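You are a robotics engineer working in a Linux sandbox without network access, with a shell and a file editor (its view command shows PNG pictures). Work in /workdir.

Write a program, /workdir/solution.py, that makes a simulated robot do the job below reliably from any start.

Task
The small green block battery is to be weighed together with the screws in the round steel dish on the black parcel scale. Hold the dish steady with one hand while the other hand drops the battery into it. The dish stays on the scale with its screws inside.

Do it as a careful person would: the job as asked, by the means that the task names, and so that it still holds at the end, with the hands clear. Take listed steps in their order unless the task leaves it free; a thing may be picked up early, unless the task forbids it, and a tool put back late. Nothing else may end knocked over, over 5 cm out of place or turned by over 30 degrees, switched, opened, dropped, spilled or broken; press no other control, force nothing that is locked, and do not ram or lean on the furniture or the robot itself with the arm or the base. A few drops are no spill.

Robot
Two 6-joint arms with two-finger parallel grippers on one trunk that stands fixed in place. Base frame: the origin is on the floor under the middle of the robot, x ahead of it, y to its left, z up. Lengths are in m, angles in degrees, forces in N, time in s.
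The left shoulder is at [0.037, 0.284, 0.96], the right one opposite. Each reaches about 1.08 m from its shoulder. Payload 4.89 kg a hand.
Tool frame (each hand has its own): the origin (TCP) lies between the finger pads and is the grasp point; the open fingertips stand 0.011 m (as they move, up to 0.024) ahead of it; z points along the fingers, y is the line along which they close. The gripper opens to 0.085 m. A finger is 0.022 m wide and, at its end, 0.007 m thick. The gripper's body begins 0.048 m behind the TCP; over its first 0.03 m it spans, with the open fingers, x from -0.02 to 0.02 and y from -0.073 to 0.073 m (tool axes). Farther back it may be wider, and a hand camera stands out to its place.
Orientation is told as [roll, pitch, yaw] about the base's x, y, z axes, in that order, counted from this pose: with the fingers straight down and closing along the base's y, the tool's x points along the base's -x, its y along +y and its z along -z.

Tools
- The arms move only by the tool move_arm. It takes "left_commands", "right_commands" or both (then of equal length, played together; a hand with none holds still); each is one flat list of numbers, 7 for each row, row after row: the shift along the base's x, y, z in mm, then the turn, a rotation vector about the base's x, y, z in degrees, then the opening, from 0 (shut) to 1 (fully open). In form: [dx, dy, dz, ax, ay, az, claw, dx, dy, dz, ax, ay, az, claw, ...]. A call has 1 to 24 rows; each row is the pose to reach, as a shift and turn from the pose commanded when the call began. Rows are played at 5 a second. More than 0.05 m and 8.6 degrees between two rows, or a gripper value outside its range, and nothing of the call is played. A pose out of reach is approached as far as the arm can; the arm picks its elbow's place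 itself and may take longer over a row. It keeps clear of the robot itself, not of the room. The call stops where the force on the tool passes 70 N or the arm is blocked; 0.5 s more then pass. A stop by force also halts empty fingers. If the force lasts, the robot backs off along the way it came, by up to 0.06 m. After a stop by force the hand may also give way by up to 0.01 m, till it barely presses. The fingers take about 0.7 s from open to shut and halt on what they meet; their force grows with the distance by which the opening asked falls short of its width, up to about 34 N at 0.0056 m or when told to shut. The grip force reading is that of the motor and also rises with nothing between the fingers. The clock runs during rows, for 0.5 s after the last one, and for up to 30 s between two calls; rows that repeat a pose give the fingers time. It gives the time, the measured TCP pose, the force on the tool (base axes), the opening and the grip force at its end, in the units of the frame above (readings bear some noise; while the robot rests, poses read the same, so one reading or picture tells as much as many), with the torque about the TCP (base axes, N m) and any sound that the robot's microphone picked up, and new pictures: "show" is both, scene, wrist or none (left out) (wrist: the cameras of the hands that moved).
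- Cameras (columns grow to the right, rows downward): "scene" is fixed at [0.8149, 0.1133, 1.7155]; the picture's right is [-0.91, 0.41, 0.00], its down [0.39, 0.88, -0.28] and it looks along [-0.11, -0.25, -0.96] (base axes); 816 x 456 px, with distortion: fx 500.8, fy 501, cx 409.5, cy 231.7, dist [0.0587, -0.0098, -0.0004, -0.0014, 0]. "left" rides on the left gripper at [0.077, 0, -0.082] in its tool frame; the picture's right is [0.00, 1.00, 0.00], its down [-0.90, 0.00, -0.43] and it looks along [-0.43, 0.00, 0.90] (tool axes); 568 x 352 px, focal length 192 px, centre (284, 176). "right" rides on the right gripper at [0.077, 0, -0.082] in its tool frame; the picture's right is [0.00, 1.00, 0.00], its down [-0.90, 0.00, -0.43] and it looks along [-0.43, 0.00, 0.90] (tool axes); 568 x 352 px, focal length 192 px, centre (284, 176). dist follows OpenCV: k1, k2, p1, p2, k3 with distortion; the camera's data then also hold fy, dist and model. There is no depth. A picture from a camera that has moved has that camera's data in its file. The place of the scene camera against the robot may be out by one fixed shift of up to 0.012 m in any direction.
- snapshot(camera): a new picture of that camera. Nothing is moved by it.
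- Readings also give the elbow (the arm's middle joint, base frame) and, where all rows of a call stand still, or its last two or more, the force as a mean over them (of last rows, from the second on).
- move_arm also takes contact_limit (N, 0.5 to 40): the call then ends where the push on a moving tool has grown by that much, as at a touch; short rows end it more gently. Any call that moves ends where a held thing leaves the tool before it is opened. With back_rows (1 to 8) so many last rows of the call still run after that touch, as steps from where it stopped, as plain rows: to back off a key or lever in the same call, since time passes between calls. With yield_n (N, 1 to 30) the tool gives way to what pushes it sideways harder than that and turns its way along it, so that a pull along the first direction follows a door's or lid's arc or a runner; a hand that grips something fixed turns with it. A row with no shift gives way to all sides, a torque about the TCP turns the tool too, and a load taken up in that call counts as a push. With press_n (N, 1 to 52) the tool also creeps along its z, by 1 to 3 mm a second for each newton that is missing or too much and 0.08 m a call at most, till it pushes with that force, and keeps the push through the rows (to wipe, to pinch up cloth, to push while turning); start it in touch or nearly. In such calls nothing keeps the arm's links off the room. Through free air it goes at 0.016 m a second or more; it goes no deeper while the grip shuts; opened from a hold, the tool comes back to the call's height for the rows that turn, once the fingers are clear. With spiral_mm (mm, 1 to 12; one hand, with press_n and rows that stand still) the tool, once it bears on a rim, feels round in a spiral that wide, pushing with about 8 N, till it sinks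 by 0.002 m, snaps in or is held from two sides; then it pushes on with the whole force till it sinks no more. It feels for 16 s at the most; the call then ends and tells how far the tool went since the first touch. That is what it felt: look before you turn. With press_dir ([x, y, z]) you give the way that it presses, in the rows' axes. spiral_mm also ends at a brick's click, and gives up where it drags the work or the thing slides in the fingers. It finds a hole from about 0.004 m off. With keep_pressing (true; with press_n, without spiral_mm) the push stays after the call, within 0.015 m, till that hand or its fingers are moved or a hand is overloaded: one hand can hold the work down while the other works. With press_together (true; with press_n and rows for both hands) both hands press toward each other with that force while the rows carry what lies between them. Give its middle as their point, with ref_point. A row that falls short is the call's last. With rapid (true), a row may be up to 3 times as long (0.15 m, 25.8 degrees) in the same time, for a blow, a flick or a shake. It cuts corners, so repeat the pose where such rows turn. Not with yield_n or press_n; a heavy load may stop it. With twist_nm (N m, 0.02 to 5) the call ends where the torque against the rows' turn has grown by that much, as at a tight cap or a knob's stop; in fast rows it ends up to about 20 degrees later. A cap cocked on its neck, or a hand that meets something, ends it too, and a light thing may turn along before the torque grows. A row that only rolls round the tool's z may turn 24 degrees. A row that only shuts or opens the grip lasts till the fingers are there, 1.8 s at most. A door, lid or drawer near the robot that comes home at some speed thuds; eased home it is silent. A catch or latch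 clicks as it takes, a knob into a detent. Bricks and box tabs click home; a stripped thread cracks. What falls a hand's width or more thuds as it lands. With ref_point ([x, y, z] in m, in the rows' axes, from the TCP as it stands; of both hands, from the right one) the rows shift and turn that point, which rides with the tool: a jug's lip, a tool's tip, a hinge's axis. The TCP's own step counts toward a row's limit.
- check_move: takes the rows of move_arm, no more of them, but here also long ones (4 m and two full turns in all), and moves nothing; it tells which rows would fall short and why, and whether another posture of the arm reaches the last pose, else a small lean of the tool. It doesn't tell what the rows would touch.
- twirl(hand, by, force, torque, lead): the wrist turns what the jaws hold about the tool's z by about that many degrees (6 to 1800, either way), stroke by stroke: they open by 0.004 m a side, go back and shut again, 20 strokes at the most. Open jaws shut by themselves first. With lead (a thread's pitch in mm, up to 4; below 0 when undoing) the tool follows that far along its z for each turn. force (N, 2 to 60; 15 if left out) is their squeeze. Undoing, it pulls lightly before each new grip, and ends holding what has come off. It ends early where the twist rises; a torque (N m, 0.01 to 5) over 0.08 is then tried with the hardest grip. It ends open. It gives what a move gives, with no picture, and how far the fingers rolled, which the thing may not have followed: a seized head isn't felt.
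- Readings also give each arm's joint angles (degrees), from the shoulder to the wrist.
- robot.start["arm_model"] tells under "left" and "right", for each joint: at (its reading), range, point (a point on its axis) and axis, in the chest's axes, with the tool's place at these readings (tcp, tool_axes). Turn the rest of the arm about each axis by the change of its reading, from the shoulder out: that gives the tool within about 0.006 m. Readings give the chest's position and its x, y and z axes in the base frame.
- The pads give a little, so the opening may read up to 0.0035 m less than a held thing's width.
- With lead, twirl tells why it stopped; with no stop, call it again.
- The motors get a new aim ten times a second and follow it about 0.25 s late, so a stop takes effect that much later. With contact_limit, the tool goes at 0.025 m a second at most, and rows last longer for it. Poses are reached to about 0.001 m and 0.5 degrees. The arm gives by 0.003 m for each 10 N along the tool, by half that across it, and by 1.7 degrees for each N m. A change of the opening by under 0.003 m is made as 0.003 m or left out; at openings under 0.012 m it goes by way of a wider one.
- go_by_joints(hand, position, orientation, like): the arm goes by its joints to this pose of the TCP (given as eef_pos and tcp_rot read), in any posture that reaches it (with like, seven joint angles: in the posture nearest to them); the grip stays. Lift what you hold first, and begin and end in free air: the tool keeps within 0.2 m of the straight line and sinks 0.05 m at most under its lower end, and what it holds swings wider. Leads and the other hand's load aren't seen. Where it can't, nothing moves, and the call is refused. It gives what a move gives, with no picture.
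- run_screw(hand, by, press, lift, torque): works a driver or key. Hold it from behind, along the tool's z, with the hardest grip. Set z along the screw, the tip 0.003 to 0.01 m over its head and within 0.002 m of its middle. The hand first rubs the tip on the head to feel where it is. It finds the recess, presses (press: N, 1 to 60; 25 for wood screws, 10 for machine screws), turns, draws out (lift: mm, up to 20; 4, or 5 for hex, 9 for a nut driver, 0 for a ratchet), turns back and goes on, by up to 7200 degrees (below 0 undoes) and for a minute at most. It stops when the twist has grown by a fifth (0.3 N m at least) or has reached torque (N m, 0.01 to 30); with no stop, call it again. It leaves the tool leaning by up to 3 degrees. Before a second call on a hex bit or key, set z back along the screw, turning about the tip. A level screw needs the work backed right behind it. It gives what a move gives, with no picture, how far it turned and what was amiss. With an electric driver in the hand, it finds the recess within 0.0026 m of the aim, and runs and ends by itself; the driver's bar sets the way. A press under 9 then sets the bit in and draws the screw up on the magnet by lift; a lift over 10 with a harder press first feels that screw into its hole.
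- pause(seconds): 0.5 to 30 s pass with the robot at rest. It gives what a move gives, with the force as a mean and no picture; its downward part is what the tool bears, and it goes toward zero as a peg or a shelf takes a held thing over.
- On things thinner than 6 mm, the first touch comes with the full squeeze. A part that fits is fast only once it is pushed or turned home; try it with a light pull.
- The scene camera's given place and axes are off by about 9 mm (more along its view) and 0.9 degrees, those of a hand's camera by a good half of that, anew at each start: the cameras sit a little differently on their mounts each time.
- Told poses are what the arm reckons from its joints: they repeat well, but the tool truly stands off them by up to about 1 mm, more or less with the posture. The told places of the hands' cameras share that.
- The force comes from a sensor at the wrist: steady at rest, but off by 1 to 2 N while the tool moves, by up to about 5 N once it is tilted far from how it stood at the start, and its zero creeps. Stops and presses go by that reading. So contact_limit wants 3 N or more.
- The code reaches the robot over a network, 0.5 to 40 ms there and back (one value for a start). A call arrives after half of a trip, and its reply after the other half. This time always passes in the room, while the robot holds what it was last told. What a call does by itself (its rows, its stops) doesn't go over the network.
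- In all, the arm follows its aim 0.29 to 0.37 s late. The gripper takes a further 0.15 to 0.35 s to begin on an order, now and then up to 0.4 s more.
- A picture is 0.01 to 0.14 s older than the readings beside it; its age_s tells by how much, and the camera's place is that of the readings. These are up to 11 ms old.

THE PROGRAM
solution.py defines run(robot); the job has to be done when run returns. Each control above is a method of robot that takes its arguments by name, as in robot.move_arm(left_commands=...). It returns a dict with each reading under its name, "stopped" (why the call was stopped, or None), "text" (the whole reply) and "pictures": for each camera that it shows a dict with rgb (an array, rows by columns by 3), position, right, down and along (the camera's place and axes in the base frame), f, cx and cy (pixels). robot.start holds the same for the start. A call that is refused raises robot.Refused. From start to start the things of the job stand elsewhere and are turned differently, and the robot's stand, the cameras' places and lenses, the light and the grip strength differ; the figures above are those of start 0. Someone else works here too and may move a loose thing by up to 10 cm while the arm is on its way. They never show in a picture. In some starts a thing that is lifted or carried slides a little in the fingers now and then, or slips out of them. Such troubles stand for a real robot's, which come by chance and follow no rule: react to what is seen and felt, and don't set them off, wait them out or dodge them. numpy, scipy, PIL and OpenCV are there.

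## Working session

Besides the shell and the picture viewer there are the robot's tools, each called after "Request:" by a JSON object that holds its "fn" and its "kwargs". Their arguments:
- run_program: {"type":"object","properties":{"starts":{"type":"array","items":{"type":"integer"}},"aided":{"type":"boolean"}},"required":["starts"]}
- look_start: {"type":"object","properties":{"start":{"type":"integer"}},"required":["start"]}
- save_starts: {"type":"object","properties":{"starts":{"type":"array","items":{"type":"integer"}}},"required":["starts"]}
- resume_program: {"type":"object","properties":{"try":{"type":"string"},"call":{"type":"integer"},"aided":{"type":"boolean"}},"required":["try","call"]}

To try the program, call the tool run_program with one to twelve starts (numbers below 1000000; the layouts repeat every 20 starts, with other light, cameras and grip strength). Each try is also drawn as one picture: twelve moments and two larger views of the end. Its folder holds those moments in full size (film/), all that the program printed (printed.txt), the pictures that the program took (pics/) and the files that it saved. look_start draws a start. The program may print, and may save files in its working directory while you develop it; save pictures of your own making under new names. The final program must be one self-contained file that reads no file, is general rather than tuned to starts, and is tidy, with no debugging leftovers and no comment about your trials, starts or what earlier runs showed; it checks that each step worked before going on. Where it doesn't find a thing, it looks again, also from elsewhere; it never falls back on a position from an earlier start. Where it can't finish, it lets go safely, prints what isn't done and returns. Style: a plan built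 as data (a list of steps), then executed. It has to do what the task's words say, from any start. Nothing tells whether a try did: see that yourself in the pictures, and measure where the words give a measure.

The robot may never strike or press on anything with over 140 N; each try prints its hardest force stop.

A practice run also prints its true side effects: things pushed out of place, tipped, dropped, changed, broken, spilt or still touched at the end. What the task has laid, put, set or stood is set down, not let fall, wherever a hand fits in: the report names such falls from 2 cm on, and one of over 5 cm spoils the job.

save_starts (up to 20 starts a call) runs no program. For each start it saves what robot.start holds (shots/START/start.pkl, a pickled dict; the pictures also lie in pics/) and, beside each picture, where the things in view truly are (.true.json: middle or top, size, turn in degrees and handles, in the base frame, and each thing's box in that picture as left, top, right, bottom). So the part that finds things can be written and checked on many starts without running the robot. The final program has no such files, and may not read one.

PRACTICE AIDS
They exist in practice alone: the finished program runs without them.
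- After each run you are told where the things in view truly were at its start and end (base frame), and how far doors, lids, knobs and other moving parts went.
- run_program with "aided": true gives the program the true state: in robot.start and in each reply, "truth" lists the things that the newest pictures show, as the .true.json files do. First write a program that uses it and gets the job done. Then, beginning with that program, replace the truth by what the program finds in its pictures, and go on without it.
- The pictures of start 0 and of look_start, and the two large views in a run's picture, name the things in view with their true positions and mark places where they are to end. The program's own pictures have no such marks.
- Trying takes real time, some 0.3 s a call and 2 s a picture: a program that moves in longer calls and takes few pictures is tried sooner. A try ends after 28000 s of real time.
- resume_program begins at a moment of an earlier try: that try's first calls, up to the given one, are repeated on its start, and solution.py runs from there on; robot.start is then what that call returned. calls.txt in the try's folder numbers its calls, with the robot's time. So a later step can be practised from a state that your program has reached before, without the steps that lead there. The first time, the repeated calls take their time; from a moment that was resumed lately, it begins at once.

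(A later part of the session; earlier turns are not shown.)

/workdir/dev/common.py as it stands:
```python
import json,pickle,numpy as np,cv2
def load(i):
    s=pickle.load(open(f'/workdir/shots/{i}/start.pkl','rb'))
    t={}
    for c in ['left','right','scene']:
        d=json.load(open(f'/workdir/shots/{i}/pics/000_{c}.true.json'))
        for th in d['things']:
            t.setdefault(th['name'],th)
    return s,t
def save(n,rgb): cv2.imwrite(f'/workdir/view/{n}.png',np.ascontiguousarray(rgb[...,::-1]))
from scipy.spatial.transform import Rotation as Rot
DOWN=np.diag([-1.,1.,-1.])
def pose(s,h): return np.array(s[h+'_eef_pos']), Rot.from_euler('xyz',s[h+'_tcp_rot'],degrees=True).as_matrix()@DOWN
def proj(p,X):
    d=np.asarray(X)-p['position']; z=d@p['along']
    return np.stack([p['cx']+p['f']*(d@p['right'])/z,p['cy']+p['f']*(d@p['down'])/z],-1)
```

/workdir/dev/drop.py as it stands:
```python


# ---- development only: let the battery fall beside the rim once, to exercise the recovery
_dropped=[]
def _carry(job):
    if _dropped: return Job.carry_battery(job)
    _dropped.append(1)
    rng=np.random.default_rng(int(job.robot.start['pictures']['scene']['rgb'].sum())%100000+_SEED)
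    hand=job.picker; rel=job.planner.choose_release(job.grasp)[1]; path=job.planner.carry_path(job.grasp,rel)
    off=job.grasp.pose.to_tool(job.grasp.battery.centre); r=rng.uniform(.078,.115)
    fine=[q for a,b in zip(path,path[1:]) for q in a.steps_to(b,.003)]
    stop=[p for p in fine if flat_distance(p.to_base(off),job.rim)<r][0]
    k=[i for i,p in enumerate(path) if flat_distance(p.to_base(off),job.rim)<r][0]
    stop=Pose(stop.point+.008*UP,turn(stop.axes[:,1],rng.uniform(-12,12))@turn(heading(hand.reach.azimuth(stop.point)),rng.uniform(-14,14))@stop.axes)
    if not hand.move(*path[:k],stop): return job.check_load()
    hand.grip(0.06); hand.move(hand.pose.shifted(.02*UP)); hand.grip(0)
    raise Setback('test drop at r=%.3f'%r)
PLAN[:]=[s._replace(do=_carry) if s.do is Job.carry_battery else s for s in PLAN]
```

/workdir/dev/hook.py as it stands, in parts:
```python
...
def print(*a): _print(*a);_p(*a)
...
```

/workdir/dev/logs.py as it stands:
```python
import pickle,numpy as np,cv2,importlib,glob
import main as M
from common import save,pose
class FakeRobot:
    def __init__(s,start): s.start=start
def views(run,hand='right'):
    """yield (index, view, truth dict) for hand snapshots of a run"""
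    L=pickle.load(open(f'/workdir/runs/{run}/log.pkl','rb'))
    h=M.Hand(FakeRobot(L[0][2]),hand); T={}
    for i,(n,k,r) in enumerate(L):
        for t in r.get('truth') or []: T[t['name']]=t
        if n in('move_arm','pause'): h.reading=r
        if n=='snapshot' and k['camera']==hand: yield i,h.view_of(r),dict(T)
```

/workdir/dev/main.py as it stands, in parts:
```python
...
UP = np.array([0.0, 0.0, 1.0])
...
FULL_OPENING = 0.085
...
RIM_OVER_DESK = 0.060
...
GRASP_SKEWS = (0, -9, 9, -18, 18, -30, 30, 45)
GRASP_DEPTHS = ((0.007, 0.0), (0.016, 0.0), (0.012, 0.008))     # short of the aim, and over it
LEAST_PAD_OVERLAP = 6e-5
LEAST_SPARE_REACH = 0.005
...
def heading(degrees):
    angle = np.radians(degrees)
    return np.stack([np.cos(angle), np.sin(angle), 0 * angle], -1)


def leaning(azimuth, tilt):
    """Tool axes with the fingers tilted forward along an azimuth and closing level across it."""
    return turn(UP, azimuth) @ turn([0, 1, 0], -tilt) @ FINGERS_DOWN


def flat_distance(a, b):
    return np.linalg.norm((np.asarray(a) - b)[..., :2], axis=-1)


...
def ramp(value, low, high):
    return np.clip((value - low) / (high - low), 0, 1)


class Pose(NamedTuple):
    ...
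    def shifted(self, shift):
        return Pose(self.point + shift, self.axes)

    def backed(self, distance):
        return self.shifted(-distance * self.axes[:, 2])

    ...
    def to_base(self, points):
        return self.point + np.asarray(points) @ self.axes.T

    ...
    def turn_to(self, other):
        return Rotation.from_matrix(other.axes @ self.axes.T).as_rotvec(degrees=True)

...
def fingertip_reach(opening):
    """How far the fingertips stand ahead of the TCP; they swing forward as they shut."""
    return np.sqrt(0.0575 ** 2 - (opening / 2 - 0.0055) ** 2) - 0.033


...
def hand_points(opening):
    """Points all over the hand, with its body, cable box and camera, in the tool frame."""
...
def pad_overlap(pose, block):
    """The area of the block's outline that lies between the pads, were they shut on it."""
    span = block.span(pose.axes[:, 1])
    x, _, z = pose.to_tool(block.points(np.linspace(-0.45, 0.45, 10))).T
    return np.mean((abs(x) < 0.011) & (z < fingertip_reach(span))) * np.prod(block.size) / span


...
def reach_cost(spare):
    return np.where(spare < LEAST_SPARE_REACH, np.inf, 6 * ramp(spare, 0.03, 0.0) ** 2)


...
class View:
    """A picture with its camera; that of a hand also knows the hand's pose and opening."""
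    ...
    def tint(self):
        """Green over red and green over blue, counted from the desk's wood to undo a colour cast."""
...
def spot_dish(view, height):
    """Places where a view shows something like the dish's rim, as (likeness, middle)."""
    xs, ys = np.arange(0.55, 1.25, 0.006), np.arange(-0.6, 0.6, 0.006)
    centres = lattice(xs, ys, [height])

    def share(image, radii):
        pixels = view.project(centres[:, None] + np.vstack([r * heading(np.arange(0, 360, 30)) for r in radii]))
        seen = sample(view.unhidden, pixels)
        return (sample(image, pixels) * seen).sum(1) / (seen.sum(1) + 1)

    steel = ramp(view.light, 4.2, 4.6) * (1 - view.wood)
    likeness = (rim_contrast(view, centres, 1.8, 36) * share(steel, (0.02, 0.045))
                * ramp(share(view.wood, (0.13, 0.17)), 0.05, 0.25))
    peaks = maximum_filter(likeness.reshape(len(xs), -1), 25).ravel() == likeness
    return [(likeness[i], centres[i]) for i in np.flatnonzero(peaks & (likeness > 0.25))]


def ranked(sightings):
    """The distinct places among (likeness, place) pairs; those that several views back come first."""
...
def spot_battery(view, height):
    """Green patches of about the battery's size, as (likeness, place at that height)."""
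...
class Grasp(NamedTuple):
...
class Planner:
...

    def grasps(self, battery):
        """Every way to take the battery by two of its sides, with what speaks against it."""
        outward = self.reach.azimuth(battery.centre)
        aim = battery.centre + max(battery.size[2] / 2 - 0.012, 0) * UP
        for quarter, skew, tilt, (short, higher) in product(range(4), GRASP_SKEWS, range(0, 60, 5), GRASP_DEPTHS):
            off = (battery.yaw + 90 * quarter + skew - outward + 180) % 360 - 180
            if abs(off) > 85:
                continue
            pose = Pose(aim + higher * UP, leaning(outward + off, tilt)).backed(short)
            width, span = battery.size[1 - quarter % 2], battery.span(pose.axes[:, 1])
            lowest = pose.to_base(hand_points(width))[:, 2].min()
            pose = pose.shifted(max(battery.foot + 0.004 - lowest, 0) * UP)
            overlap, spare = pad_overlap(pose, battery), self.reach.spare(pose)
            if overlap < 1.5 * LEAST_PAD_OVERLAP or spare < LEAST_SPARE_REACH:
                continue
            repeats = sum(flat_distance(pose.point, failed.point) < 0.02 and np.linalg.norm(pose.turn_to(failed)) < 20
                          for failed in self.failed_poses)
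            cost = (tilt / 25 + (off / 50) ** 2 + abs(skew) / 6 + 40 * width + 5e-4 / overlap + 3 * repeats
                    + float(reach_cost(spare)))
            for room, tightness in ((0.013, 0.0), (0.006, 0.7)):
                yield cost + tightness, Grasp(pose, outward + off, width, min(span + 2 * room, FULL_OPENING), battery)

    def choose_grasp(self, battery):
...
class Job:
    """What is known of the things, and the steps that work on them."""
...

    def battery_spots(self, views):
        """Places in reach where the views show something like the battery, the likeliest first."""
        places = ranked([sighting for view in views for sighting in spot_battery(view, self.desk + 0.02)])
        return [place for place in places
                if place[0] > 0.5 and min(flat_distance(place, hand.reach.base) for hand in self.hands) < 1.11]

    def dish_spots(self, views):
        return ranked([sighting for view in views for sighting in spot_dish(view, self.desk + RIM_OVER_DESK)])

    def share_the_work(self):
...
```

Request:
{"fn": "run_program", "kwargs": {"starts": [21,27,28,29,34,35,31,23], "aided": true}}

```text
start 21: the program crashed; ended at 6 s after 5 calls; force stops 0; side effects: none; picture: runs/010_start21/film.png
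truly, at the start (base frame, m): steel parts dish middle [0.898, 0.1, 0.789], turned -90.0 degrees; block battery middle [0.801, -0.078, 0.774], turned 82.0 degrees; parcel scale tare button middle [0.794, 0.045, 0.769], slid to -0.0 (shut 0.0, open 0.002); parcel scale middle [0.88, 0.1, 0.759], turned -90.0 degrees
truly, at the end (base frame, m): steel parts dish middle [0.898, 0.1, 0.789], turned -90.0 degrees; block battery middle [0.801, -0.078, 0.774], turned 82.0 degrees; case screw middle [0.908, 0.12, 0.786], turned -70.0 degrees; case screw middle [0.88, 0.088, 0.786], turned 10.0 degrees; case screw middle [0.918, 0.082, 0.786], turned 125.0 degrees; parcel scale middle [0.88, 0.1, 0.759], turned -90.0 degrees; parcel scale tare button middle [0.794, 0.045, 0.769], slid to -0.0 (shut 0.0, open 0.002); hard drive middle [1.092, 0.165, 0.76], turned -89.0 degrees; hard drive middle [1.093, 0.034, 0.76], turned -91.0 degrees; hard drive middle [1.092, -0.095, 0.76], turned -89.0 degrees; patch lead middle [1.103, 0.359, 0.753]; label print button middle [1.255, -0.02, 0.822], slid to -0.0 (shut 0.0, open 0.002); cable test button middle [1.274, 0.164, 0.782], slid to -0.0 (shut 0.0, open 0.002); left patch plug middle [1.168, 0.36, 0.757], turned -90.0 degrees; cross screwdriver middle [1.035, -0.255, 0.765], turned -86.0 degrees; dock clone button middle [1.159, -0.185, 0.777], slid to -0.0 (shut 0.0, open 0.002)
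truly, parts that move: parcel scale tare button slides from 0 (shut) to 2 (open) mm: -0 at the start, -0 to -0 on the way, -0 at the end; label print button slides from 0 (shut) to 2 (open) mm: -0 at the start, -0 to -0 on the way, -0 at the end; cable test button slides from 0 (shut) to 2 (open) mm: -0 at the start, -0 to -0 on the way, -0 at the end; dock clone button slides from 0 (shut) to 2 (open) mm: -0 at the start, -0 to -0 on the way, -0 at the end
Traceback (most recent call last):
  File "solution.py", line 1024, in run
    try: _run(_Proxy(robot))
         ~~~~^^^^^^^^^^^^^^^
  File "solution.py", line 968, in run
    if (step.fetches and job.battery_in_dish) or attempt(job, step.name, step.do):
                                                 ~~~~~~~^^^^^^^^^^^^^^^^^^^^^^^^^
  File "solution.py", line 956, in attempt
    action(job)
    ~~~~~~^^^^^
  File "solution.py", line 750, in find_dish
    self.rim, self.dish_view, self.screws = rim, view, find_screws(view, rim)
                                                       ~~~~~~~~~~~^^^^^^^^^^^
  File "solution.py", line 1006, in g
    t=_time.process_time();r=f(*a,**k);_p('      ',name,show(r),'%.1fs'%(_time.process_time()-t));return r
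                                       ~~^^^^^^^^^^^^^^^^^^^^^^^^^^^^^^^^^^^^^^^^^^^^^^^^^^^^^^^^
  File "solution.py", line 985, in _p
    def _p(*a): print('#%d'%(len(_LOG)-1),*a,file=_NOTES,flush=True)
                ~~~~~^^^^^^^^^^^^^^^^^^^^^^^^^^^^^^^^^^^^^^^^^^^^^^^
TypeError: print() got an unexpected keyword argument 'file'

start 27: the program crashed; ended at 7 s after 5 calls; force stops 0; side effects: none; picture: runs/010_start27/film.png
truly, at the start (base frame, m): steel parts dish middle [0.998, 0.1, 0.789], turned -90.0 degrees; block battery middle [0.964, -0.16, 0.774], turned 62.0 degrees
truly, at the end (base frame, m): steel parts dish middle [0.998, 0.1, 0.789], turned -90.0 degrees; block battery middle [0.964, -0.16, 0.774], turned 62.0 degrees; case screw middle [0.98, 0.088, 0.786], turned 10.0 degrees; case screw middle [1.008, 0.12, 0.786], turned -70.0 degrees; case screw middle [1.018, 0.082, 0.786], turned 125.0 degrees; parcel scale middle [0.98, 0.1, 0.759], turned -90.0 degrees; parcel scale tare button middle [0.894, 0.045, 0.769], slid to -0.0 (shut 0.0, open 0.002); hard drive middle [1.192, 0.165, 0.76], turned -89.0 degrees; hard drive middle [1.193, 0.034, 0.76], turned -91.0 degrees; hard drive middle [1.192, -0.095, 0.76], turned -89.0 degrees; right patch plug middle [1.268, 0.26, 0.757], turned -90.0 degrees; patch lead middle [1.203, 0.359, 0.753]; label print button middle [1.355, -0.02, 0.822], slid to -0.0 (shut 0.0, open 0.002); cross screwdriver middle [1.135, -0.255, 0.765], turned -86.0 degrees; left patch plug middle [1.268, 0.36, 0.757], turned -90.0 degrees; cable test button middle [1.374, 0.164, 0.782], slid to -0.0 (shut 0.0, open 0.002)
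truly, parts that move: parcel scale tare button slides from 0 (shut) to 2 (open) mm: -0 at the start, -0 to -0 on the way, -0 at the end; cable test button slides from 0 (shut) to 2 (open) mm: -0 at the start, -0 to -0 on the way, -0 at the end; label print button slides from 0 (shut) to 2 (open) mm: -0 at the start, -0 to -0 on the way, -0 at the end
Traceback (most recent call last):
  File "solution.py", line 1024, in run
    try: _run(_Proxy(robot))
         ~~~~^^^^^^^^^^^^^^^
  File "solution.py", line 968, in run
    if (step.fetches and job.battery_in_dish) or attempt(job, step.name, step.do):
                                                 ~~~~~~~^^^^^^^^^^^^^^^^^^^^^^^^^
  File "solution.py", line 956, in attempt
    action(job)
    ~~~~~~^^^^^
  File "solution.py", line 750, in find_dish
    self.rim, self.dish_view, self.screws = rim, view, find_screws(view, rim)
                                                       ~~~~~~~~~~~^^^^^^^^^^^
  File "solution.py", line 1006, in g
    t=_time.process_time();r=f(*a,**k);_p('      ',name,show(r),'%.1fs'%(_time.process_time()-t));return r
                                       ~~^^^^^^^^^^^^^^^^^^^^^^^^^^^^^^^^^^^^^^^^^^^^^^^^^^^^^^^^
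  File "solution.py", line 985, in _p
    def _p(*a): print('#%d'%(len(_LOG)-1),*a,file=_NOTES,flush=True)
                ~~~~~^^^^^^^^^^^^^^^^^^^^^^^^^^^^^^^^^^^^^^^^^^^^^^^
TypeError: print() got an unexpected keyword argument 'file'

start 28: the program crashed; ended at 7 s after 5 calls; force stops 0; side effects: none; picture: runs/010_start28/film.png
truly, at the start (base frame, m): steel parts dish middle [0.998, 0.1, 0.789], turned -90.0 degrees; block battery middle [0.896, -0.193, 0.774], turned -75.0 degrees
truly, at the end (base frame, m): steel parts dish middle [0.998, 0.1, 0.789], turned -90.0 degrees; block battery middle [0.896, -0.193, 0.774], turned -75.0 degrees; case screw middle [0.98, 0.088, 0.786], turned 10.0 degrees; case screw middle [1.018, 0.082, 0.786], turned 125.0 degrees; case screw middle [1.008, 0.12, 0.786], turned -70.0 degrees; parcel scale middle [0.98, 0.1, 0.759], turned -90.0 degrees; parcel scale tare button middle [0.894, 0.045, 0.769], slid to -0.0 (shut 0.0, open 0.002); hard drive middle [1.193, 0.034, 0.76], turned -91.0 degrees; hard drive middle [1.192, 0.165, 0.76], turned -89.0 degrees; hard drive middle [1.192, -0.095, 0.76], turned -89.0 degrees; right patch plug middle [1.268, 0.26, 0.757], turned -90.0 degrees; patch lead middle [1.203, 0.359, 0.753]; label print button middle [1.355, -0.02, 0.822], slid to -0.0 (shut 0.0, open 0.002); cross screwdriver middle [1.135, -0.255, 0.765], turned -86.0 degrees; dock clone button middle [1.259, -0.185, 0.777], slid to -0.0 (shut 0.0, open 0.002); cable test button middle [1.374, 0.164, 0.782], slid to -0.0 (shut 0.0, open 0.002)
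truly, parts that move: parcel scale tare button slides from 0 (shut) to 2 (open) mm: -0 at the start, -0 to -0 on the way, -0 at the end; label print button slides from 0 (shut) to 2 (open) mm: -0 at the start, -0 to -0 on the way, -0 at the end; dock clone button slides from 0 (shut) to 2 (open) mm: -0 at the start, -0 to -0 on the way, -0 at the end; cable test button slides from 0 (shut) to 2 (open) mm: -0 at the start, -0 to -0 on the way, -0 at the end; cable tester power switch slides from 0 (shut) to 12 (open) mm: 0 at the start, 0 to 0 on the way, 0 at the end
Traceback (most recent call last):
  File "solution.py", line 1024, in run
    try: _run(_Proxy(robot))
         ~~~~^^^^^^^^^^^^^^^
  File "solution.py", line 968, in run
    if (step.fetches and job.battery_in_dish) or attempt(job, step.name, step.do):
                                                 ~~~~~~~^^^^^^^^^^^^^^^^^^^^^^^^^
  File "solution.py", line 956, in attempt
    action(job)
    ~~~~~~^^^^^
  File "solution.py", line 750, in find_dish
    self.rim, self.dish_view, self.screws = rim, view, find_screws(view, rim)
                                                       ~~~~~~~~~~~^^^^^^^^^^^
  File "solution.py", line 1006, in g
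    t=_time.process_time();r=f(*a,**k);_p('      ',name,show(r),'%.1fs'%(_time.process_time()-t));return r
                                       ~~^^^^^^^^^^^^^^^^^^^^^^^^^^^^^^^^^^^^^^^^^^^^^^^^^^^^^^^^
  File "solution.py", line 985, in _p
    def _p(*a): print('#%d'%(len(_LOG)-1),*a,file=_NOTES,flush=True)
                ~~~~~^^^^^^^^^^^^^^^^^^^^^^^^^^^^^^^^^^^^^^^^^^^^^^^
TypeError: print() got an unexpected keyword argument 'file'

start 29: the program crashed; ended at 11 s after 7 calls; force stops 0; side effects: none; picture: runs/010_start29/film.png
truly, at the start (base frame, m): steel parts dish middle [0.948, 0.15, 0.789], turned -90.0 degrees; block battery middle [0.819, 0.003, 0.774], turned 81.0 degrees
truly, at the end (base frame, m): steel parts dish middle [0.948, 0.15, 0.789], turned -90.0 degrees; block battery middle [0.819, 0.003, 0.774], turned 81.0 degrees; case screw middle [0.958, 0.17, 0.786], turned -70.0 degrees; case screw middle [0.93, 0.138, 0.786], turned 10.0 degrees; case screw middle [0.968, 0.132, 0.786], turned 125.0 degrees; parcel scale middle [0.93, 0.15, 0.759], turned -90.0 degrees; parcel scale tare button middle [0.844, 0.095, 0.769], slid to -0.0 (shut 0.0, open 0.002); hard drive middle [1.142, 0.215, 0.76], turned -89.0 degrees; hard drive middle [1.143, 0.084, 0.76], turned -91.0 degrees; hard drive middle [1.142, -0.045, 0.76], turned -89.0 degrees; right patch plug middle [1.218, 0.31, 0.757], turned -90.0 degrees; patch lead middle [1.153, 0.409, 0.753]; label print button middle [1.305, 0.03, 0.822], slid to -0.0 (shut 0.0, open 0.002); left patch plug middle [1.218, 0.41, 0.757], turned -90.0 degrees; cable test button middle [1.324, 0.214, 0.782], slid to -0.0 (shut 0.0, open 0.002); cross screwdriver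 middle [1.085, -0.205, 0.765], turned -86.0 degrees
truly, parts that move: cable test button slides from 0 (shut) to 2 (open) mm: -0 at the start, -0 to -0 on the way, -0 at the end; parcel scale tare button slides from 0 (shut) to 2 (open) mm: -0 at the start, -0 to -0 on the way, -0 at the end; label print button slides from 0 (shut) to 2 (open) mm: -0 at the start, -0 to -0 on the way, -0 at the end
Traceback (most recent call last):
  File "solution.py", line 1024, in run
    try: _run(_Proxy(robot))
         ~~~~^^^^^^^^^^^^^^^
  File "solution.py", line 968, in run
    if (step.fetches and job.battery_in_dish) or attempt(job, step.name, step.do):
                                                 ~~~~~~~^^^^^^^^^^^^^^^^^^^^^^^^^
  File "solution.py", line 956, in attempt
    action(job)
    ~~~~~~^^^^^
  File "solution.py", line 750, in find_dish
    self.rim, self.dish_view, self.screws = rim, view, find_screws(view, rim)
                                                       ~~~~~~~~~~~^^^^^^^^^^^
  File "solution.py", line 1006, in g
    t=_time.process_time();r=f(*a,**k);_p('      ',name,show(r),'%.1fs'%(_time.process_time()-t));return r
                                       ~~^^^^^^^^^^^^^^^^^^^^^^^^^^^^^^^^^^^^^^^^^^^^^^^^^^^^^^^^
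  File "solution.py", line 985, in _p
    def _p(*a): print('#%d'%(len(_LOG)-1),*a,file=_NOTES,flush=True)
                ~~~~~^^^^^^^^^^^^^^^^^^^^^^^^^^^^^^^^^^^^^^^^^^^^^^^
TypeError: print() got an unexpected keyword argument 'file'

start 34: the program crashed; ended at 7 s after 5 calls; force stops 0; side effects: none; picture: runs/010_start34/film.png
truly, at the start (base frame, m): steel parts dish middle [0.998, 0.05, 0.789], turned -90.0 degrees; block battery middle [0.951, -0.132, 0.774], turned -44.0 degrees
truly, at the end (base frame, m): steel parts dish middle [0.998, 0.05, 0.789], turned -90.0 degrees; block battery middle [0.951, -0.132, 0.774], turned -44.0 degrees; case screw middle [0.98, 0.038, 0.786], turned 10.0 degrees; case screw middle [1.008, 0.07, 0.786], turned -70.0 degrees; case screw middle [1.018, 0.032, 0.786], turned 125.0 degrees; parcel scale middle [0.98, 0.05, 0.759], turned -90.0 degrees; parcel scale tare button middle [0.894, -0.005, 0.769], slid to -0.0 (shut 0.0, open 0.002); hard drive middle [1.192, 0.115, 0.76], turned -88.0 degrees; hard drive middle [1.193, -0.016, 0.76], turned -91.0 degrees; hard drive middle [1.192, -0.145, 0.76], turned -89.0 degrees; right patch plug middle [1.268, 0.21, 0.757], turned -90.0 degrees; patch lead middle [1.202, 0.309, 0.753]; left patch plug middle [1.268, 0.31, 0.757], turned -90.0 degrees; label print button middle [1.355, -0.07, 0.822], slid to -0.0 (shut 0.0, open 0.002); cross screwdriver middle [1.135, -0.305, 0.765], turned -86.0 degrees; cable test button middle [1.374, 0.114, 0.782], slid to -0.0 (shut 0.0, open 0.002)
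truly, parts that move: parcel scale tare button slides from 0 (shut) to 2 (open) mm: -0 at the start, -0 to -0 on the way, -0 at the end; label print button slides from 0 (shut) to 2 (open) mm: -0 at the start, -0 to -0 on the way, -0 at the end; cable test button slides from 0 (shut) to 2 (open) mm: -0 at the start, -0 to -0 on the way, -0 at the end
Traceback (most recent call last):
  File "solution.py", line 1024, in run
    try: _run(_Proxy(robot))
         ~~~~^^^^^^^^^^^^^^^
  File "solution.py", line 968, in run
    if (step.fetches and job.battery_in_dish) or attempt(job, step.name, step.do):
                                                 ~~~~~~~^^^^^^^^^^^^^^^^^^^^^^^^^
  File "solution.py", line 956, in attempt
    action(job)
    ~~~~~~^^^^^
  File "solution.py", line 750, in find_dish
    self.rim, self.dish_view, self.screws = rim, view, find_screws(view, rim)
                                                       ~~~~~~~~~~~^^^^^^^^^^^
  File "solution.py", line 1006, in g
    t=_time.process_time();r=f(*a,**k);_p('      ',name,show(r),'%.1fs'%(_time.process_time()-t));return r
                                       ~~^^^^^^^^^^^^^^^^^^^^^^^^^^^^^^^^^^^^^^^^^^^^^^^^^^^^^^^^
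  File "solution.py", line 985, in _p
    def _p(*a): print('#%d'%(len(_LOG)-1),*a,file=_NOTES,flush=True)
                ~~~~~^^^^^^^^^^^^^^^^^^^^^^^^^^^^^^^^^^^^^^^^^^^^^^^
TypeError: print() got an unexpected keyword argument 'file'

start 35: the program crashed; ended at 7 s after 5 calls; force stops 0; side effects: none; picture: runs/010_start35/film.png
truly, at the start (base frame, m): steel parts dish middle [0.898, 0.1, 0.789], turned -90.0 degrees; block battery middle [0.87, -0.042, 0.774], turned 66.0 degrees
truly, at the end (base frame, m): steel parts dish middle [0.898, 0.1, 0.789], turned -90.0 degrees; block battery middle [0.87, -0.042, 0.774], turned 66.0 degrees; case screw middle [0.88, 0.088, 0.786], turned 10.0 degrees; case screw middle [0.908, 0.12, 0.786], turned -70.0 degrees; parcel scale middle [0.88, 0.1, 0.759], turned -90.0 degrees; parcel scale tare button middle [0.794, 0.045, 0.769], slid to -0.0 (shut 0.0, open 0.002); hard drive middle [1.093, 0.034, 0.76], turned -91.0 degrees; hard drive middle [1.092, 0.165, 0.76], turned -89.0 degrees; hard drive middle [1.092, -0.095, 0.76], turned -89.0 degrees; right patch plug middle [1.168, 0.26, 0.757], turned -90.0 degrees; patch lead middle [1.103, 0.359, 0.753]; label print button middle [1.255, -0.02, 0.822], slid to -0.0 (shut 0.0, open 0.002); cross screwdriver middle [1.035, -0.255, 0.765], turned -86.0 degrees; cable test button middle [1.274, 0.164, 0.782], slid to -0.0 (shut 0.0, open 0.002); dock clone button middle [1.159, -0.185, 0.777], slid to -0.0 (shut 0.0, open 0.002); left patch plug middle [1.168, 0.36, 0.757], turned -90.0 degrees
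truly, parts that move: parcel scale tare button slides from 0 (shut) to 2 (open) mm: -0 at the start, -0 to -0 on the way, -0 at the end; cable test button slides from 0 (shut) to 2 (open) mm: -0 at the start, -0 to -0 on the way, -0 at the end; label print button slides from 0 (shut) to 2 (open) mm: -0 at the start, -0 to -0 on the way, -0 at the end; dock clone button slides from 0 (shut) to 2 (open) mm: -0 at the start, -0 to -0 on the way, -0 at the end
Traceback (most recent call last):
  File "solution.py", line 1024, in run
    try: _run(_Proxy(robot))
         ~~~~^^^^^^^^^^^^^^^
  File "solution.py", line 968, in run
    if (step.fetches and job.battery_in_dish) or attempt(job, step.name, step.do):
                                                 ~~~~~~~^^^^^^^^^^^^^^^^^^^^^^^^^
  File "solution.py", line 956, in attempt
    action(job)
    ~~~~~~^^^^^
  File "solution.py", line 750, in find_dish
    self.rim, self.dish_view, self.screws = rim, view, find_screws(view, rim)
                                                       ~~~~~~~~~~~^^^^^^^^^^^
  File "solution.py", line 1006, in g
    t=_time.process_time();r=f(*a,**k);_p('      ',name,show(r),'%.1fs'%(_time.process_time()-t));return r
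                                       ~~^^^^^^^^^^^^^^^^^^^^^^^^^^^^^^^^^^^^^^^^^^^^^^^^^^^^^^^^
  File "solution.py", line 985, in _p
    def _p(*a): print('#%d'%(len(_LOG)-1),*a,file=_NOTES,flush=True)
                ~~~~~^^^^^^^^^^^^^^^^^^^^^^^^^^^^^^^^^^^^^^^^^^^^^^^
TypeError: print() got an unexpected keyword argument 'file'

start 31: the program crashed; ended at 6 s after 5 calls; force stops 0; side effects: none; picture: runs/010_start31/film.png
truly, at the start (base frame, m): steel parts dish middle [0.948, 0.15, 0.789], turned -90.0 degrees; block battery middle [0.982, -0.081, 0.774], turned 64.0 degrees; parcel scale tare button middle [0.844, 0.095, 0.769], slid to -0.0 (shut 0.0, open 0.002)
truly, at the end (base frame, m): steel parts dish middle [0.948, 0.15, 0.789], turned -90.0 degrees; block battery middle [0.982, -0.081, 0.774], turned 64.0 degrees; case screw middle [0.968, 0.132, 0.786], turned 125.0 degrees; case screw middle [0.93, 0.138, 0.786], turned 10.0 degrees; case screw middle [0.958, 0.17, 0.786], turned -70.0 degrees; parcel scale middle [0.93, 0.15, 0.759], turned -90.0 degrees; parcel scale tare button middle [0.844, 0.095, 0.769], slid to -0.0 (shut 0.0, open 0.002); hard drive middle [1.143, 0.084, 0.76], turned -91.0 degrees; hard drive middle [1.142, 0.215, 0.76], turned -89.0 degrees; hard drive middle [1.142, -0.045, 0.76], turned -89.0 degrees; right patch plug middle [1.218, 0.31, 0.757], turned -90.0 degrees; patch lead middle [1.153, 0.409, 0.753]; label print button middle [1.305, 0.03, 0.822], slid to -0.0 (shut 0.0, open 0.002); cross screwdriver middle [1.085, -0.205, 0.765], turned -86.0 degrees; cable test button middle [1.324, 0.214, 0.782], slid to -0.0 (shut 0.0, open 0.002); dock clone button middle [1.209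, -0.135, 0.777], slid to -0.0 (shut 0.0, open 0.002)
truly, parts that move: parcel scale tare button slides from 0 (shut) to 2 (open) mm: -0 at the start, -0 to -0 on the way, -0 at the end; label print button slides from 0 (shut) to 2 (open) mm: -0 at the start, -0 to -0 on the way, -0 at the end; cable test button slides from 0 (shut) to 2 (open) mm: -0 at the start, -0 to -0 on the way, -0 at the end; dock clone button slides from 0 (shut) to 2 (open) mm: -0 at the start, -0 to -0 on the way, -0 at the end
Traceback (most recent call last):
  File "solution.py", line 1024, in run
    try: _run(_Proxy(robot))
         ~~~~^^^^^^^^^^^^^^^
  File "solution.py", line 968, in run
    if (step.fetches and job.battery_in_dish) or attempt(job, step.name, step.do):
                                                 ~~~~~~~^^^^^^^^^^^^^^^^^^^^^^^^^
  File "solution.py", line 956, in attempt
    action(job)
    ~~~~~~^^^^^
  File "solution.py", line 750, in find_dish
    self.rim, self.dish_view, self.screws = rim, view, find_screws(view, rim)
                                                       ~~~~~~~~~~~^^^^^^^^^^^
  File "solution.py", line 1006, in g
    t=_time.process_time();r=f(*a,**k);_p('      ',name,show(r),'%.1fs'%(_time.process_time()-t));return r
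                                       ~~^^^^^^^^^^^^^^^^^^^^^^^^^^^^^^^^^^^^^^^^^^^^^^^^^^^^^^^^
  File "solution.py", line 985, in _p
    def _p(*a): print('#%d'%(len(_LOG)-1),*a,file=_NOTES,flush=True)
                ~~~~~^^^^^^^^^^^^^^^^^^^^^^^^^^^^^^^^^^^^^^^^^^^^^^^
TypeError: print() got an unexpected keyword argument 'file'

start 23: the program crashed; ended at 7 s after 5 calls; force stops 0; side effects: none; picture: runs/010_start23/film.png
truly, at the start (base frame, m): steel parts dish middle [0.948, 0.05, 0.789], turned -90.0 degrees; block battery middle [0.882, -0.293, 0.774], turned -90.0 degrees
truly, at the end (base frame, m): steel parts dish middle [0.948, 0.05, 0.789], turned -90.0 degrees; block battery middle [0.882, -0.293, 0.774], turned -90.0 degrees; case screw middle [0.93, 0.038, 0.786], turned 10.0 degrees; case screw middle [0.958, 0.07, 0.786], turned -70.0 degrees; case screw middle [0.968, 0.032, 0.786], turned 125.0 degrees; parcel scale middle [0.93, 0.05, 0.759], turned -90.0 degrees; parcel scale tare button middle [0.844, -0.005, 0.769], slid to -0.0 (shut 0.0, open 0.002); hard drive middle [1.143, -0.016, 0.76], turned -91.0 degrees; hard drive middle [1.142, 0.115, 0.76], turned -89.0 degrees; hard drive middle [1.142, -0.145, 0.76], turned -89.0 degrees; right patch plug middle [1.218, 0.21, 0.757], turned -90.0 degrees; patch lead middle [1.153, 0.309, 0.753]; label print button middle [1.305, -0.07, 0.822], slid to -0.0 (shut 0.0, open 0.002); cross screwdriver middle [1.085, -0.305, 0.765], turned -86.0 degrees; dock clone button middle [1.209, -0.235, 0.777], slid to -0.0 (shut 0.0, open 0.002); cable test button middle [1.324, 0.114, 0.782], slid to -0.0 (shut 0.0, open 0.002)
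truly, parts that move: parcel scale tare button slides from 0 (shut) to 2 (open) mm: -0 at the start, -0 to -0 on the way, -0 at the end; label print button slides from 0 (shut) to 2 (open) mm: -0 at the start, -0 to -0 on the way, -0 at the end; dock clone button slides from 0 (shut) to 2 (open) mm: -0 at the start, -0 to -0 on the way, -0 at the end; cable test button slides from 0 (shut) to 2 (open) mm: -0 at the start, -0 to -0 on the way, -0 at the end
Traceback (most recent call last):
  File "solution.py", line 1024, in run
    try: _run(_Proxy(robot))
         ~~~~^^^^^^^^^^^^^^^
  File "solution.py", line 968, in run
    if (step.fetches and job.battery_in_dish) or attempt(job, step.name, step.do):
                                                 ~~~~~~~^^^^^^^^^^^^^^^^^^^^^^^^^
  File "solution.py", line 956, in attempt
    action(job)
    ~~~~~~^^^^^
  File "solution.py", line 750, in find_dish
    self.rim, self.dish_view, self.screws = rim, view, find_screws(view, rim)
                                                       ~~~~~~~~~~~^^^^^^^^^^^
  File "solution.py", line 1006, in g
    t=_time.process_time();r=f(*a,**k);_p('      ',name,show(r),'%.1fs'%(_time.process_time()-t));return r
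                                       ~~^^^^^^^^^^^^^^^^^^^^^^^^^^^^^^^^^^^^^^^^^^^^^^^^^^^^^^^^
  File "solution.py", line 985, in _p
    def _p(*a): print('#%d'%(len(_LOG)-1),*a,file=_NOTES,flush=True)
                ~~~~~^^^^^^^^^^^^^^^^^^^^^^^^^^^^^^^^^^^^^^^^^^^^^^^
TypeError: print() got an unexpected keyword argument 'file'
```

```bash
cd /workdir/dev; sed -i "s/def _p(\*a): print(/def _p(*a): _print(/" hook.py; (cat main.py hook.py drop.py; echo "_SEED=1") > ../solution.py; cat ../runs/010_start29/calls.txt | cut -c1-150
```

```text
1 1.5 s snapshot
2 1.5 s snapshot
3 1.5 s snapshot
4 6.7 s move_arm
5 6.7 s snapshot
6 10.9 s move_arm
7 10.9 s snapshot
```

Request:
{"fn": "run_program", "kwargs": {"starts": [29], "aided": true}}

```text
start 29: the program ran to its end; ended at 81 s after 58 calls; force stops 0; side effects: none; picture: runs/011_start29/film.png
truly, at the start (base frame, m): steel parts dish middle [0.948, 0.15, 0.789], turned -90.0 degrees; block battery middle [0.819, 0.003, 0.774], turned 81.0 degrees
truly, at the end (base frame, m): steel parts dish middle [0.947, 0.149, 0.789], turned -91.0 degrees; block battery middle [0.927, 0.175, 0.791], turned 138.0 degrees; parcel scale tare button middle [0.844, 0.095, 0.769], slid to -0.0 (shut 0.0, open 0.002); case screw middle [0.929, 0.138, 0.786], turned 9.0 degrees; case screw middle [0.957, 0.17, 0.786], turned -71.0 degrees; case screw middle [0.967, 0.131, 0.786], turned 124.0 degrees; parcel scale middle [0.93, 0.15, 0.759], turned -90.0 degrees; hard drive middle [1.142, 0.215, 0.76], turned -89.0 degrees; patch lead middle [1.153, 0.409, 0.753]; hard drive middle [1.143, 0.084, 0.76], turned -91.0 degrees; hard drive middle [1.142, -0.045, 0.76], turned -89.0 degrees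; cross screwdriver middle [1.085, -0.205, 0.765], turned -86.0 degrees; right patch plug middle [1.218, 0.31, 0.757], turned -90.0 degrees
truly, parts that move: cable test button slides from 0 (shut) to 2 (open) mm: -0 at the start, -0 to -0 on the way, -0 at the end; parcel scale tare button slides from 0 (shut) to 2 (open) mm: -0 at the start, -0 to -0 on the way, -0 at the end; label print button slides from 0 (shut) to 2 (open) mm: -0 at the start, -0 to -0 on the way, -0 at the end; dock clone button slides from 0 (shut) to 2 (open) mm: -0 at the start, -0 to -0 on the way, -0 at the end; dock test button slides from 0 (shut) to 2 (open) mm: -0 at the start, -0 to -0 on the way, -0 at the end; dock erase button slides from 0 (shut) to 2 (open) mm: -0 at the start, -0 to -0 on the way, -0 at the end
Could not carry the battery over the dish: test drop at r=0.093.
Done: the battery lies in the dish on the scale.
```

```bash
cd /workdir/dev; cut -c1-190 ../runs/011_start29/notes.txt; cat > t12.py <<'EOF'
from logs import *
import sys
run=sys.argv[1]; ids=list(map(int,sys.argv[2:]))
L=pickle.load(open(f'/workdir/runs/{run}/log.pkl','rb'))
ims=[]
for i in ids:
    p=list(L[i][2]['pictures'].values())[0]['rgb']; p=cv2.resize(p,(568,352)).copy(); cv2.putText(p,str(i),(5,20),0,.7,(255,0,0),2); ims.append(p)
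while len(ims)%3: ims.append(ims[0]*0)
save('t12',np.vstack([np.hstack(ims[i:i+3]) for i in range(0,len(ims),3)]))
EOF
grep snap ../runs/011_start29/calls.txt | cut -d' ' -f1 | tr '\n' ' '; python t12.py 011_start29 1 2 5 7; python - <<'EOF'
from logs import *
L=pickle.load(open(f'/workdir/runs/011_start29/log.pkl','rb'))
for i in (1,2,3,5,7):
    v=M.View(list(L[i][2]['pictures'].values())[0])
    for h in('left','right'):
        for j,vv,_ in views('011_start29',h):
            if j==i: v=vv
    print(i,[(round(float(a),2),b.round(3).tolist()) for a,b in M.spot_dish(v,.81)])
EOF
```

```text
#7        find_screws [[-20.0, -11.0], [9.0, 20.0], [17.0, -17.0]] 0.0s
#22        fit_battery ([0.8194, 0.0033, 0.7714], 78.6, (0.0255, 0.017, 0.0445), 0.88, 'err', ([0.4, 0.3, -1.1], 81.0, 0)) 0.5s
#22        grasp az 79 width 0.0170 open 0.043 tilt 35 spare 0.142 release cost 0.49 spare 0.026 [-0.016 -0.036  0.025] 0.8s
#24        fit_battery ([0.819, 0.0032, 0.7724], 78.3, (0.0255, 0.017, 0.0445), 0.95, 'err', ([0.0, 0.2, -0.1], 81.0, 0)) 0.6s
#24        fit_battery ([0.8188, 0.0023, 0.7732], 78.4, (0.0255, 0.017, 0.0445), 0.95, 'err', ([-0.2, -0.7, 0.7], 81.0, 0)) 0.0s
#24        grasp az 78 width 0.0170 open 0.043 tilt 35 spare 0.143 release cost 0.49 spare 0.026 [-0.016 -0.036  0.025] 0.6s
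#28        fit_battery ([0.8191, 0.003, 0.7727], 78.9, (0.0255, 0.017, 0.0445), 0.95, 'err', ([0.1, -0.0, 0.2], 81.0, 0)) 0.0s
#28        fit_battery ([0.8193, 0.003, 0.7727], 78.9, (0.0255, 0.017, 0.0445), 0.96, 'err', ([0.3, -0.0, 0.2], 81.0, 0)) 0.0s
#33 Could not carry the battery over the dish: test drop at r=0.093.
#38        fit_battery ([1.0316, 0.0104, 0.757], 57.2, (0.0445, 0.0255, 0.017), 0.94, 'err', ([3.6, 1.4, -0.5], 148.0, 90)) 0.2s
#38        grasp az 39 width 0.0255 open 0.066 tilt 45 spare 0.010 release cost 4.68 spare 0.023 [-0.024  0.016  0.012] 0.2s
#40        fit_battery ([1.0295, 0.0109, 0.7591], 55.7, (0.0445, 0.0255, 0.017), 0.92, 'err', ([1.5, 1.9, 1.6], 148.0, 90)) 1.0s
#40        fit_battery ([1.0295, 0.011, 0.7596], 55.2, (0.0445, 0.0255, 0.017), 0.92, 'err', ([1.5, 2.0, 2.1], 148.0, 90)) 0.0s
#40        grasp az 47 width 0.0255 open 0.059 tilt 45 spare 0.006 release cost 4.66 spare 0.035 [-0.039  0.007  0.012] 0.2s
#44        fit_battery ([1.0315, 0.0123, 0.7583], 56.3, (0.0445, 0.0255, 0.017), 0.84, 'err', ([3.5, 3.3, 0.8], 148.0, 90)) 0.0s
#44        fit_battery ([1.033, 0.0135, 0.7575], 57.5, (0.0445, 0.0255, 0.017), 0.84, 'err', ([5.0, 4.5, 0.0], 148.0, 90)) 0.0s
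#58 Done: the battery lies in the dish on the scale.
1 2 3 5 7 9 12 17 18 19 20 22 24 28 34 35 36 38 40 44 51 52 55 56 1 [(0.33, [0.952, 0.15, 0.81]), (0.43, [1.09, 0.24, 0.81]), (0.31, [1.12, 0.084, 0.81]), (0.29, [1.192, -0.504, 0.81]), (0.78, [1.234, 0.432, 0.81]), (0.37, [1.246, 0.048, 0.81])]
2 [(0.6, [0.952, 0.162, 0.81]), (0.34, [1.144, -0.024, 0.81]), (0.41, [1.144, 0.102, 0.81]), (0.34, [1.144, 0.252, 0.81])]
3 [(0.32, [0.946, 0.144, 0.81]), (0.3, [1.024, -0.066, 0.81]), (0.43, [1.066, 0.042, 0.81])]
5 [(0.34, [1.228, 0.456, 0.81])]
7 [(0.78, [0.946, 0.15, 0.81]), (0.34, [1.084, 0.114, 0.81]), (0.28, [1.108, -0.042, 0.81]), (0.26, [1.132, 0.216, 0.81]), (0.45, [1.162, -0.306, 0.81]), (0.28, [1.234, 0.372, 0.81]), (0.31, [1.246, 0.024, 0.81])]
```

View /workdir/view/t12.png

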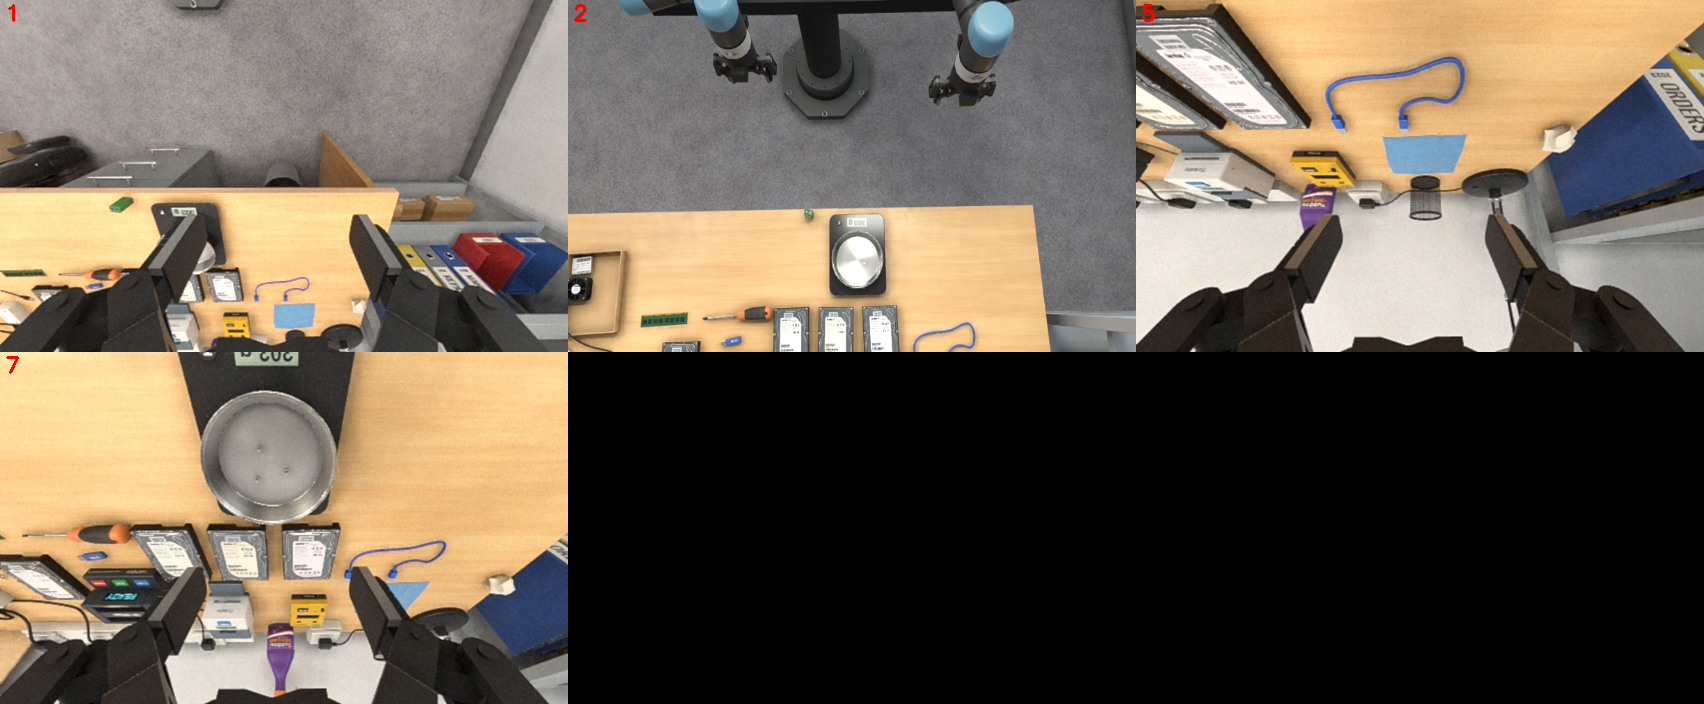

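```bash
cd /workdir/dev; python - <<'EOF'
s=open('main.py').read()
s=s.replace('''        aim = battery.centre + max(battery.size[2] / 2 - 0.012, 0) * UP
        for quarter, skew, tilt, (short, higher) in product(range(4), GRASP_SKEWS, range(0, 60, 5), GRASP_DEPTHS):
            off = (battery.yaw + 90 * quarter + skew - outward + 180) % 360 - 180
            if abs(off) > 85:
                continue
            pose = Pose(aim + higher * UP, leaning(outward + off, tilt)).backed(short)
            width, span = battery.size[1 - quarter % 2], battery.span(pose.axes[:, 1])
            lowest = pose.to_base(hand_points(width))[:, 2].min()
            pose = pose.shifted(max(battery.foot + 0.004 - lowest, 0) * UP)
            overlap, spare = pad_overlap(pose, battery), self.reach.spare(pose)
            if overlap < 1.5 * LEAST_PAD_OVERLAP or spare < LEAST_SPARE_REACH:
                continue
            repeats = sum(flat_distance(pose.point, failed.point) < 0.02 and np.linalg.norm(pose.turn_to(failed)) < 20
                          for failed in self.failed_poses)
            cost = (tilt / 25 + (off / 50) ** 2 + abs(skew) / 6 + 40 * width + 5e-4 / overlap + 3 * repeats
                    + float(reach_cost(spare)))
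            for room, tightness in ((0.013, 0.0), (0.006, 0.7)):
                yield cost + tightness, Grasp(pose, outward + off, width, min(span + 2 * room, FULL_OPENING), battery)
''','''        for quarter, skew, tilt in product(range(4), GRASP_SKEWS, range(0, 60, 5)):
            off = (battery.yaw + 90 * quarter + skew - outward + 180) % 360 - 180
            if abs(off) > 85:
                continue
            azimuth, width = outward + off, battery.size[1 - quarter % 2]
            centred = Pose(battery.centre, leaning(azimuth, tilt)).backed(fingertip_reach(width))
            least_rise = battery.foot + 0.004 - centred.to_base(hand_points(width))[:, 2].min()
            rises = {max(battery.size[2] / 2 - depth, least_rise) for depth in TIP_DEPTHS}
            span = battery.span(centred.axes[:, 1])
            for ahead, rise in product(TIP_ADVANCES, sorted(rises)):
                pose = centred.shifted(ahead * heading(azimuth) + rise * UP)
                cost = tilt / 25 + (off / 50) ** 2 + abs(skew) / 6 + 40 * width + self.hold_cost(pose, battery)
                for room, tightness in ((0.013, 0.0), (0.006, 0.7)):
                    yield cost + tightness, Grasp(pose, azimuth, width, min(span + 2 * room, FULL_OPENING), battery)
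''')
s=s.replace('''    def grasps(self, battery):''','''    def hold_cost(self, pose, battery):
        """Grows with a stretched arm, with little of the battery between the pads, and with failures there."""
        overlap = pad_overlap(pose, battery)
        if overlap < 1.5 * LEAST_PAD_OVERLAP:
            return np.inf
        repeats = sum(flat_distance(pose.point, failed.point) < 0.03 and np.linalg.norm(pose.turn_to(failed)) < 20
                      for failed in self.failed_poses)
        return float(reach_cost(self.reach.spare(pose))) + 7e-4 / overlap + 3 * repeats

    def grasps(self, battery):''')
s=s.replace('''GRASP_DEPTHS = ((0.007, 0.0), (0.016, 0.0), (0.012, 0.008))     # short of the aim, and over it
''','''TIP_DEPTHS = (0.027, 0.02, 0.013)           # fingertips under the battery's top
TIP_ADVANCES = (0.012, 0.004, -0.008)       # fingertips beyond the battery's middle
''')
s=s.replace('''    steel = ramp(view.light, 4.2, 4.6) * (1 - view.wood)
''','''    steel = ramp(view.light, 4.2, 4.6) * ramp(view.tint[0], 0.45, 0.35) * (1 - view.wood)
''')
s=s.replace('''    def battery_spots(self, views):
        """Places in reach where the views show something like the battery, the likeliest first."""
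        places = ranked([sighting for view in views for sighting in spot_battery(view, self.desk + 0.02)])
        return [place for place in places
                if place[0] > 0.5 and min(flat_distance(place, hand.reach.base) for hand in self.hands) < 1.11]

    def dish_spots(self, views):
        return ranked([sighting for view in views for sighting in spot_dish(view, self.desk + RIM_OVER_DESK)])
''','''    def spots(self, spotter, views, height):
        """Places in reach where the views show something like a thing, the likeliest first."""
        places = ranked([sighting for view in views for sighting in spotter(view, self.desk + height)])
        return [place for place in places
                if place[0] > 0.5 and min(flat_distance(place, hand.reach.base) for hand in self.hands) < 1.13]

    def battery_spots(self, views):
        return self.spots(spot_battery, views, 0.02)

    def dish_spots(self, views):
        return self.spots(spot_dish, views, RIM_OVER_DESK)
''')
open('main.py','w').write(s)
EOF
python t10.py 007
cat > t13.py <<'EOF'
import sys,glob,main as M,numpy as np
from common import load
from logs import FakeRobot
from multiprocessing import Pool
def one(i):
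    s,T=load(i); j=M.Job(FakeRobot(s))
    views=[M.View(s['pictures']['scene'])]+[h.first_view for h in j.hands]
    D,B=j.dish_spots(views),j.battery_spots(views)
    def rank(P,n):
        if n not in T: return 'hid'
        r=[k for k,p in enumerate(P) if M.flat_distance(p,np.array(T[n]['centre']))<.06]
        return r[0] if r else -1
    return i,rank(D,'steel parts dish'),rank(B,'block battery'),len(B),bool(D and B and B[0][1]>D[0][1]),[b.round(2).tolist() for b in B[:2]]
ids=sorted(int(p.split('/')[-1]) for p in glob.glob('/workdir/shots/*')); ids=[i for i in ids if i>=int(sys.argv[1])]
with Pool(2) as p:
    R=p.map(one,ids)
print(len(R),'starts; odd:');[print(r) for r in R if r[1] or r[2] or r[4]]
EOF
python t13.py 0; (cat main.py hook.py drop.py; echo "_SEED=1") > ../solution.py
```

```text
007_start11 az 64 open 0.043 tilt 35 spare 0.035 z 0.788 0.4s [12, 12, 12, 12, 12, 12, 23, 46, 69, 79, 79, 79, 79] minspare 0.024
007_start2 az 2 open 0.043 tilt 10 spare 0.034 z 0.792 0.5s [12, 12, 12, 12, 12, 12, 12, 12, 12, 12, 12, 12, 12, 12, 23, 46, 68, 79, 79, 79, 79] minspare 0.020
007_start3 az 0 open 0.051 tilt 20 spare 0.177 z 0.797 0.7s [12, 12, 12, 12, 12, 12, 12, 12, 12, 12, 12, 21, 44, 68, 79, 79, 79, 79] minspare 0.040
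007_start4 az 5 open 0.052 tilt 25 spare 0.203 z 0.789 0.5s [12, 12, 12, 12, 12, 12, 12, 12, 12, 12, 12, 27, 49, 68, 79, 79, 79, 79] minspare 0.027
007_start5 az 18 open 0.036 tilt 45 spare 0.029 z 0.799 1.0s [12, 12, 24, 47, 69, 79, 79, 79, 79, 79, 79, 79] minspare 0.030
007_start6 az -1 open 0.043 tilt 25 spare 0.064 z 0.797 0.6s [12, 12, 12, 12, 12, 12, 12, 12, 12, 12, 12, 12, 12, 12, 12, 12, 12, 23, 46, 68, 79, 79, 79, 79] minspare 0.021
007_start8 az 15 open 0.051 tilt 40 spare 0.197 z 0.786 0.8s [13, 13, 13, 13, 13, 13, 13, 13, 13, 13, 22, 45, 69, 80, 80, 80, 80] minspare 0.031
007_start9 az -9 open 0.052 tilt 35 spare 0.152 z 0.787 0.9s [12, 12, 12, 12, 21, 44, 68, 79, 79, 79, 79] minspare 0.036
60 starts; odd:
```

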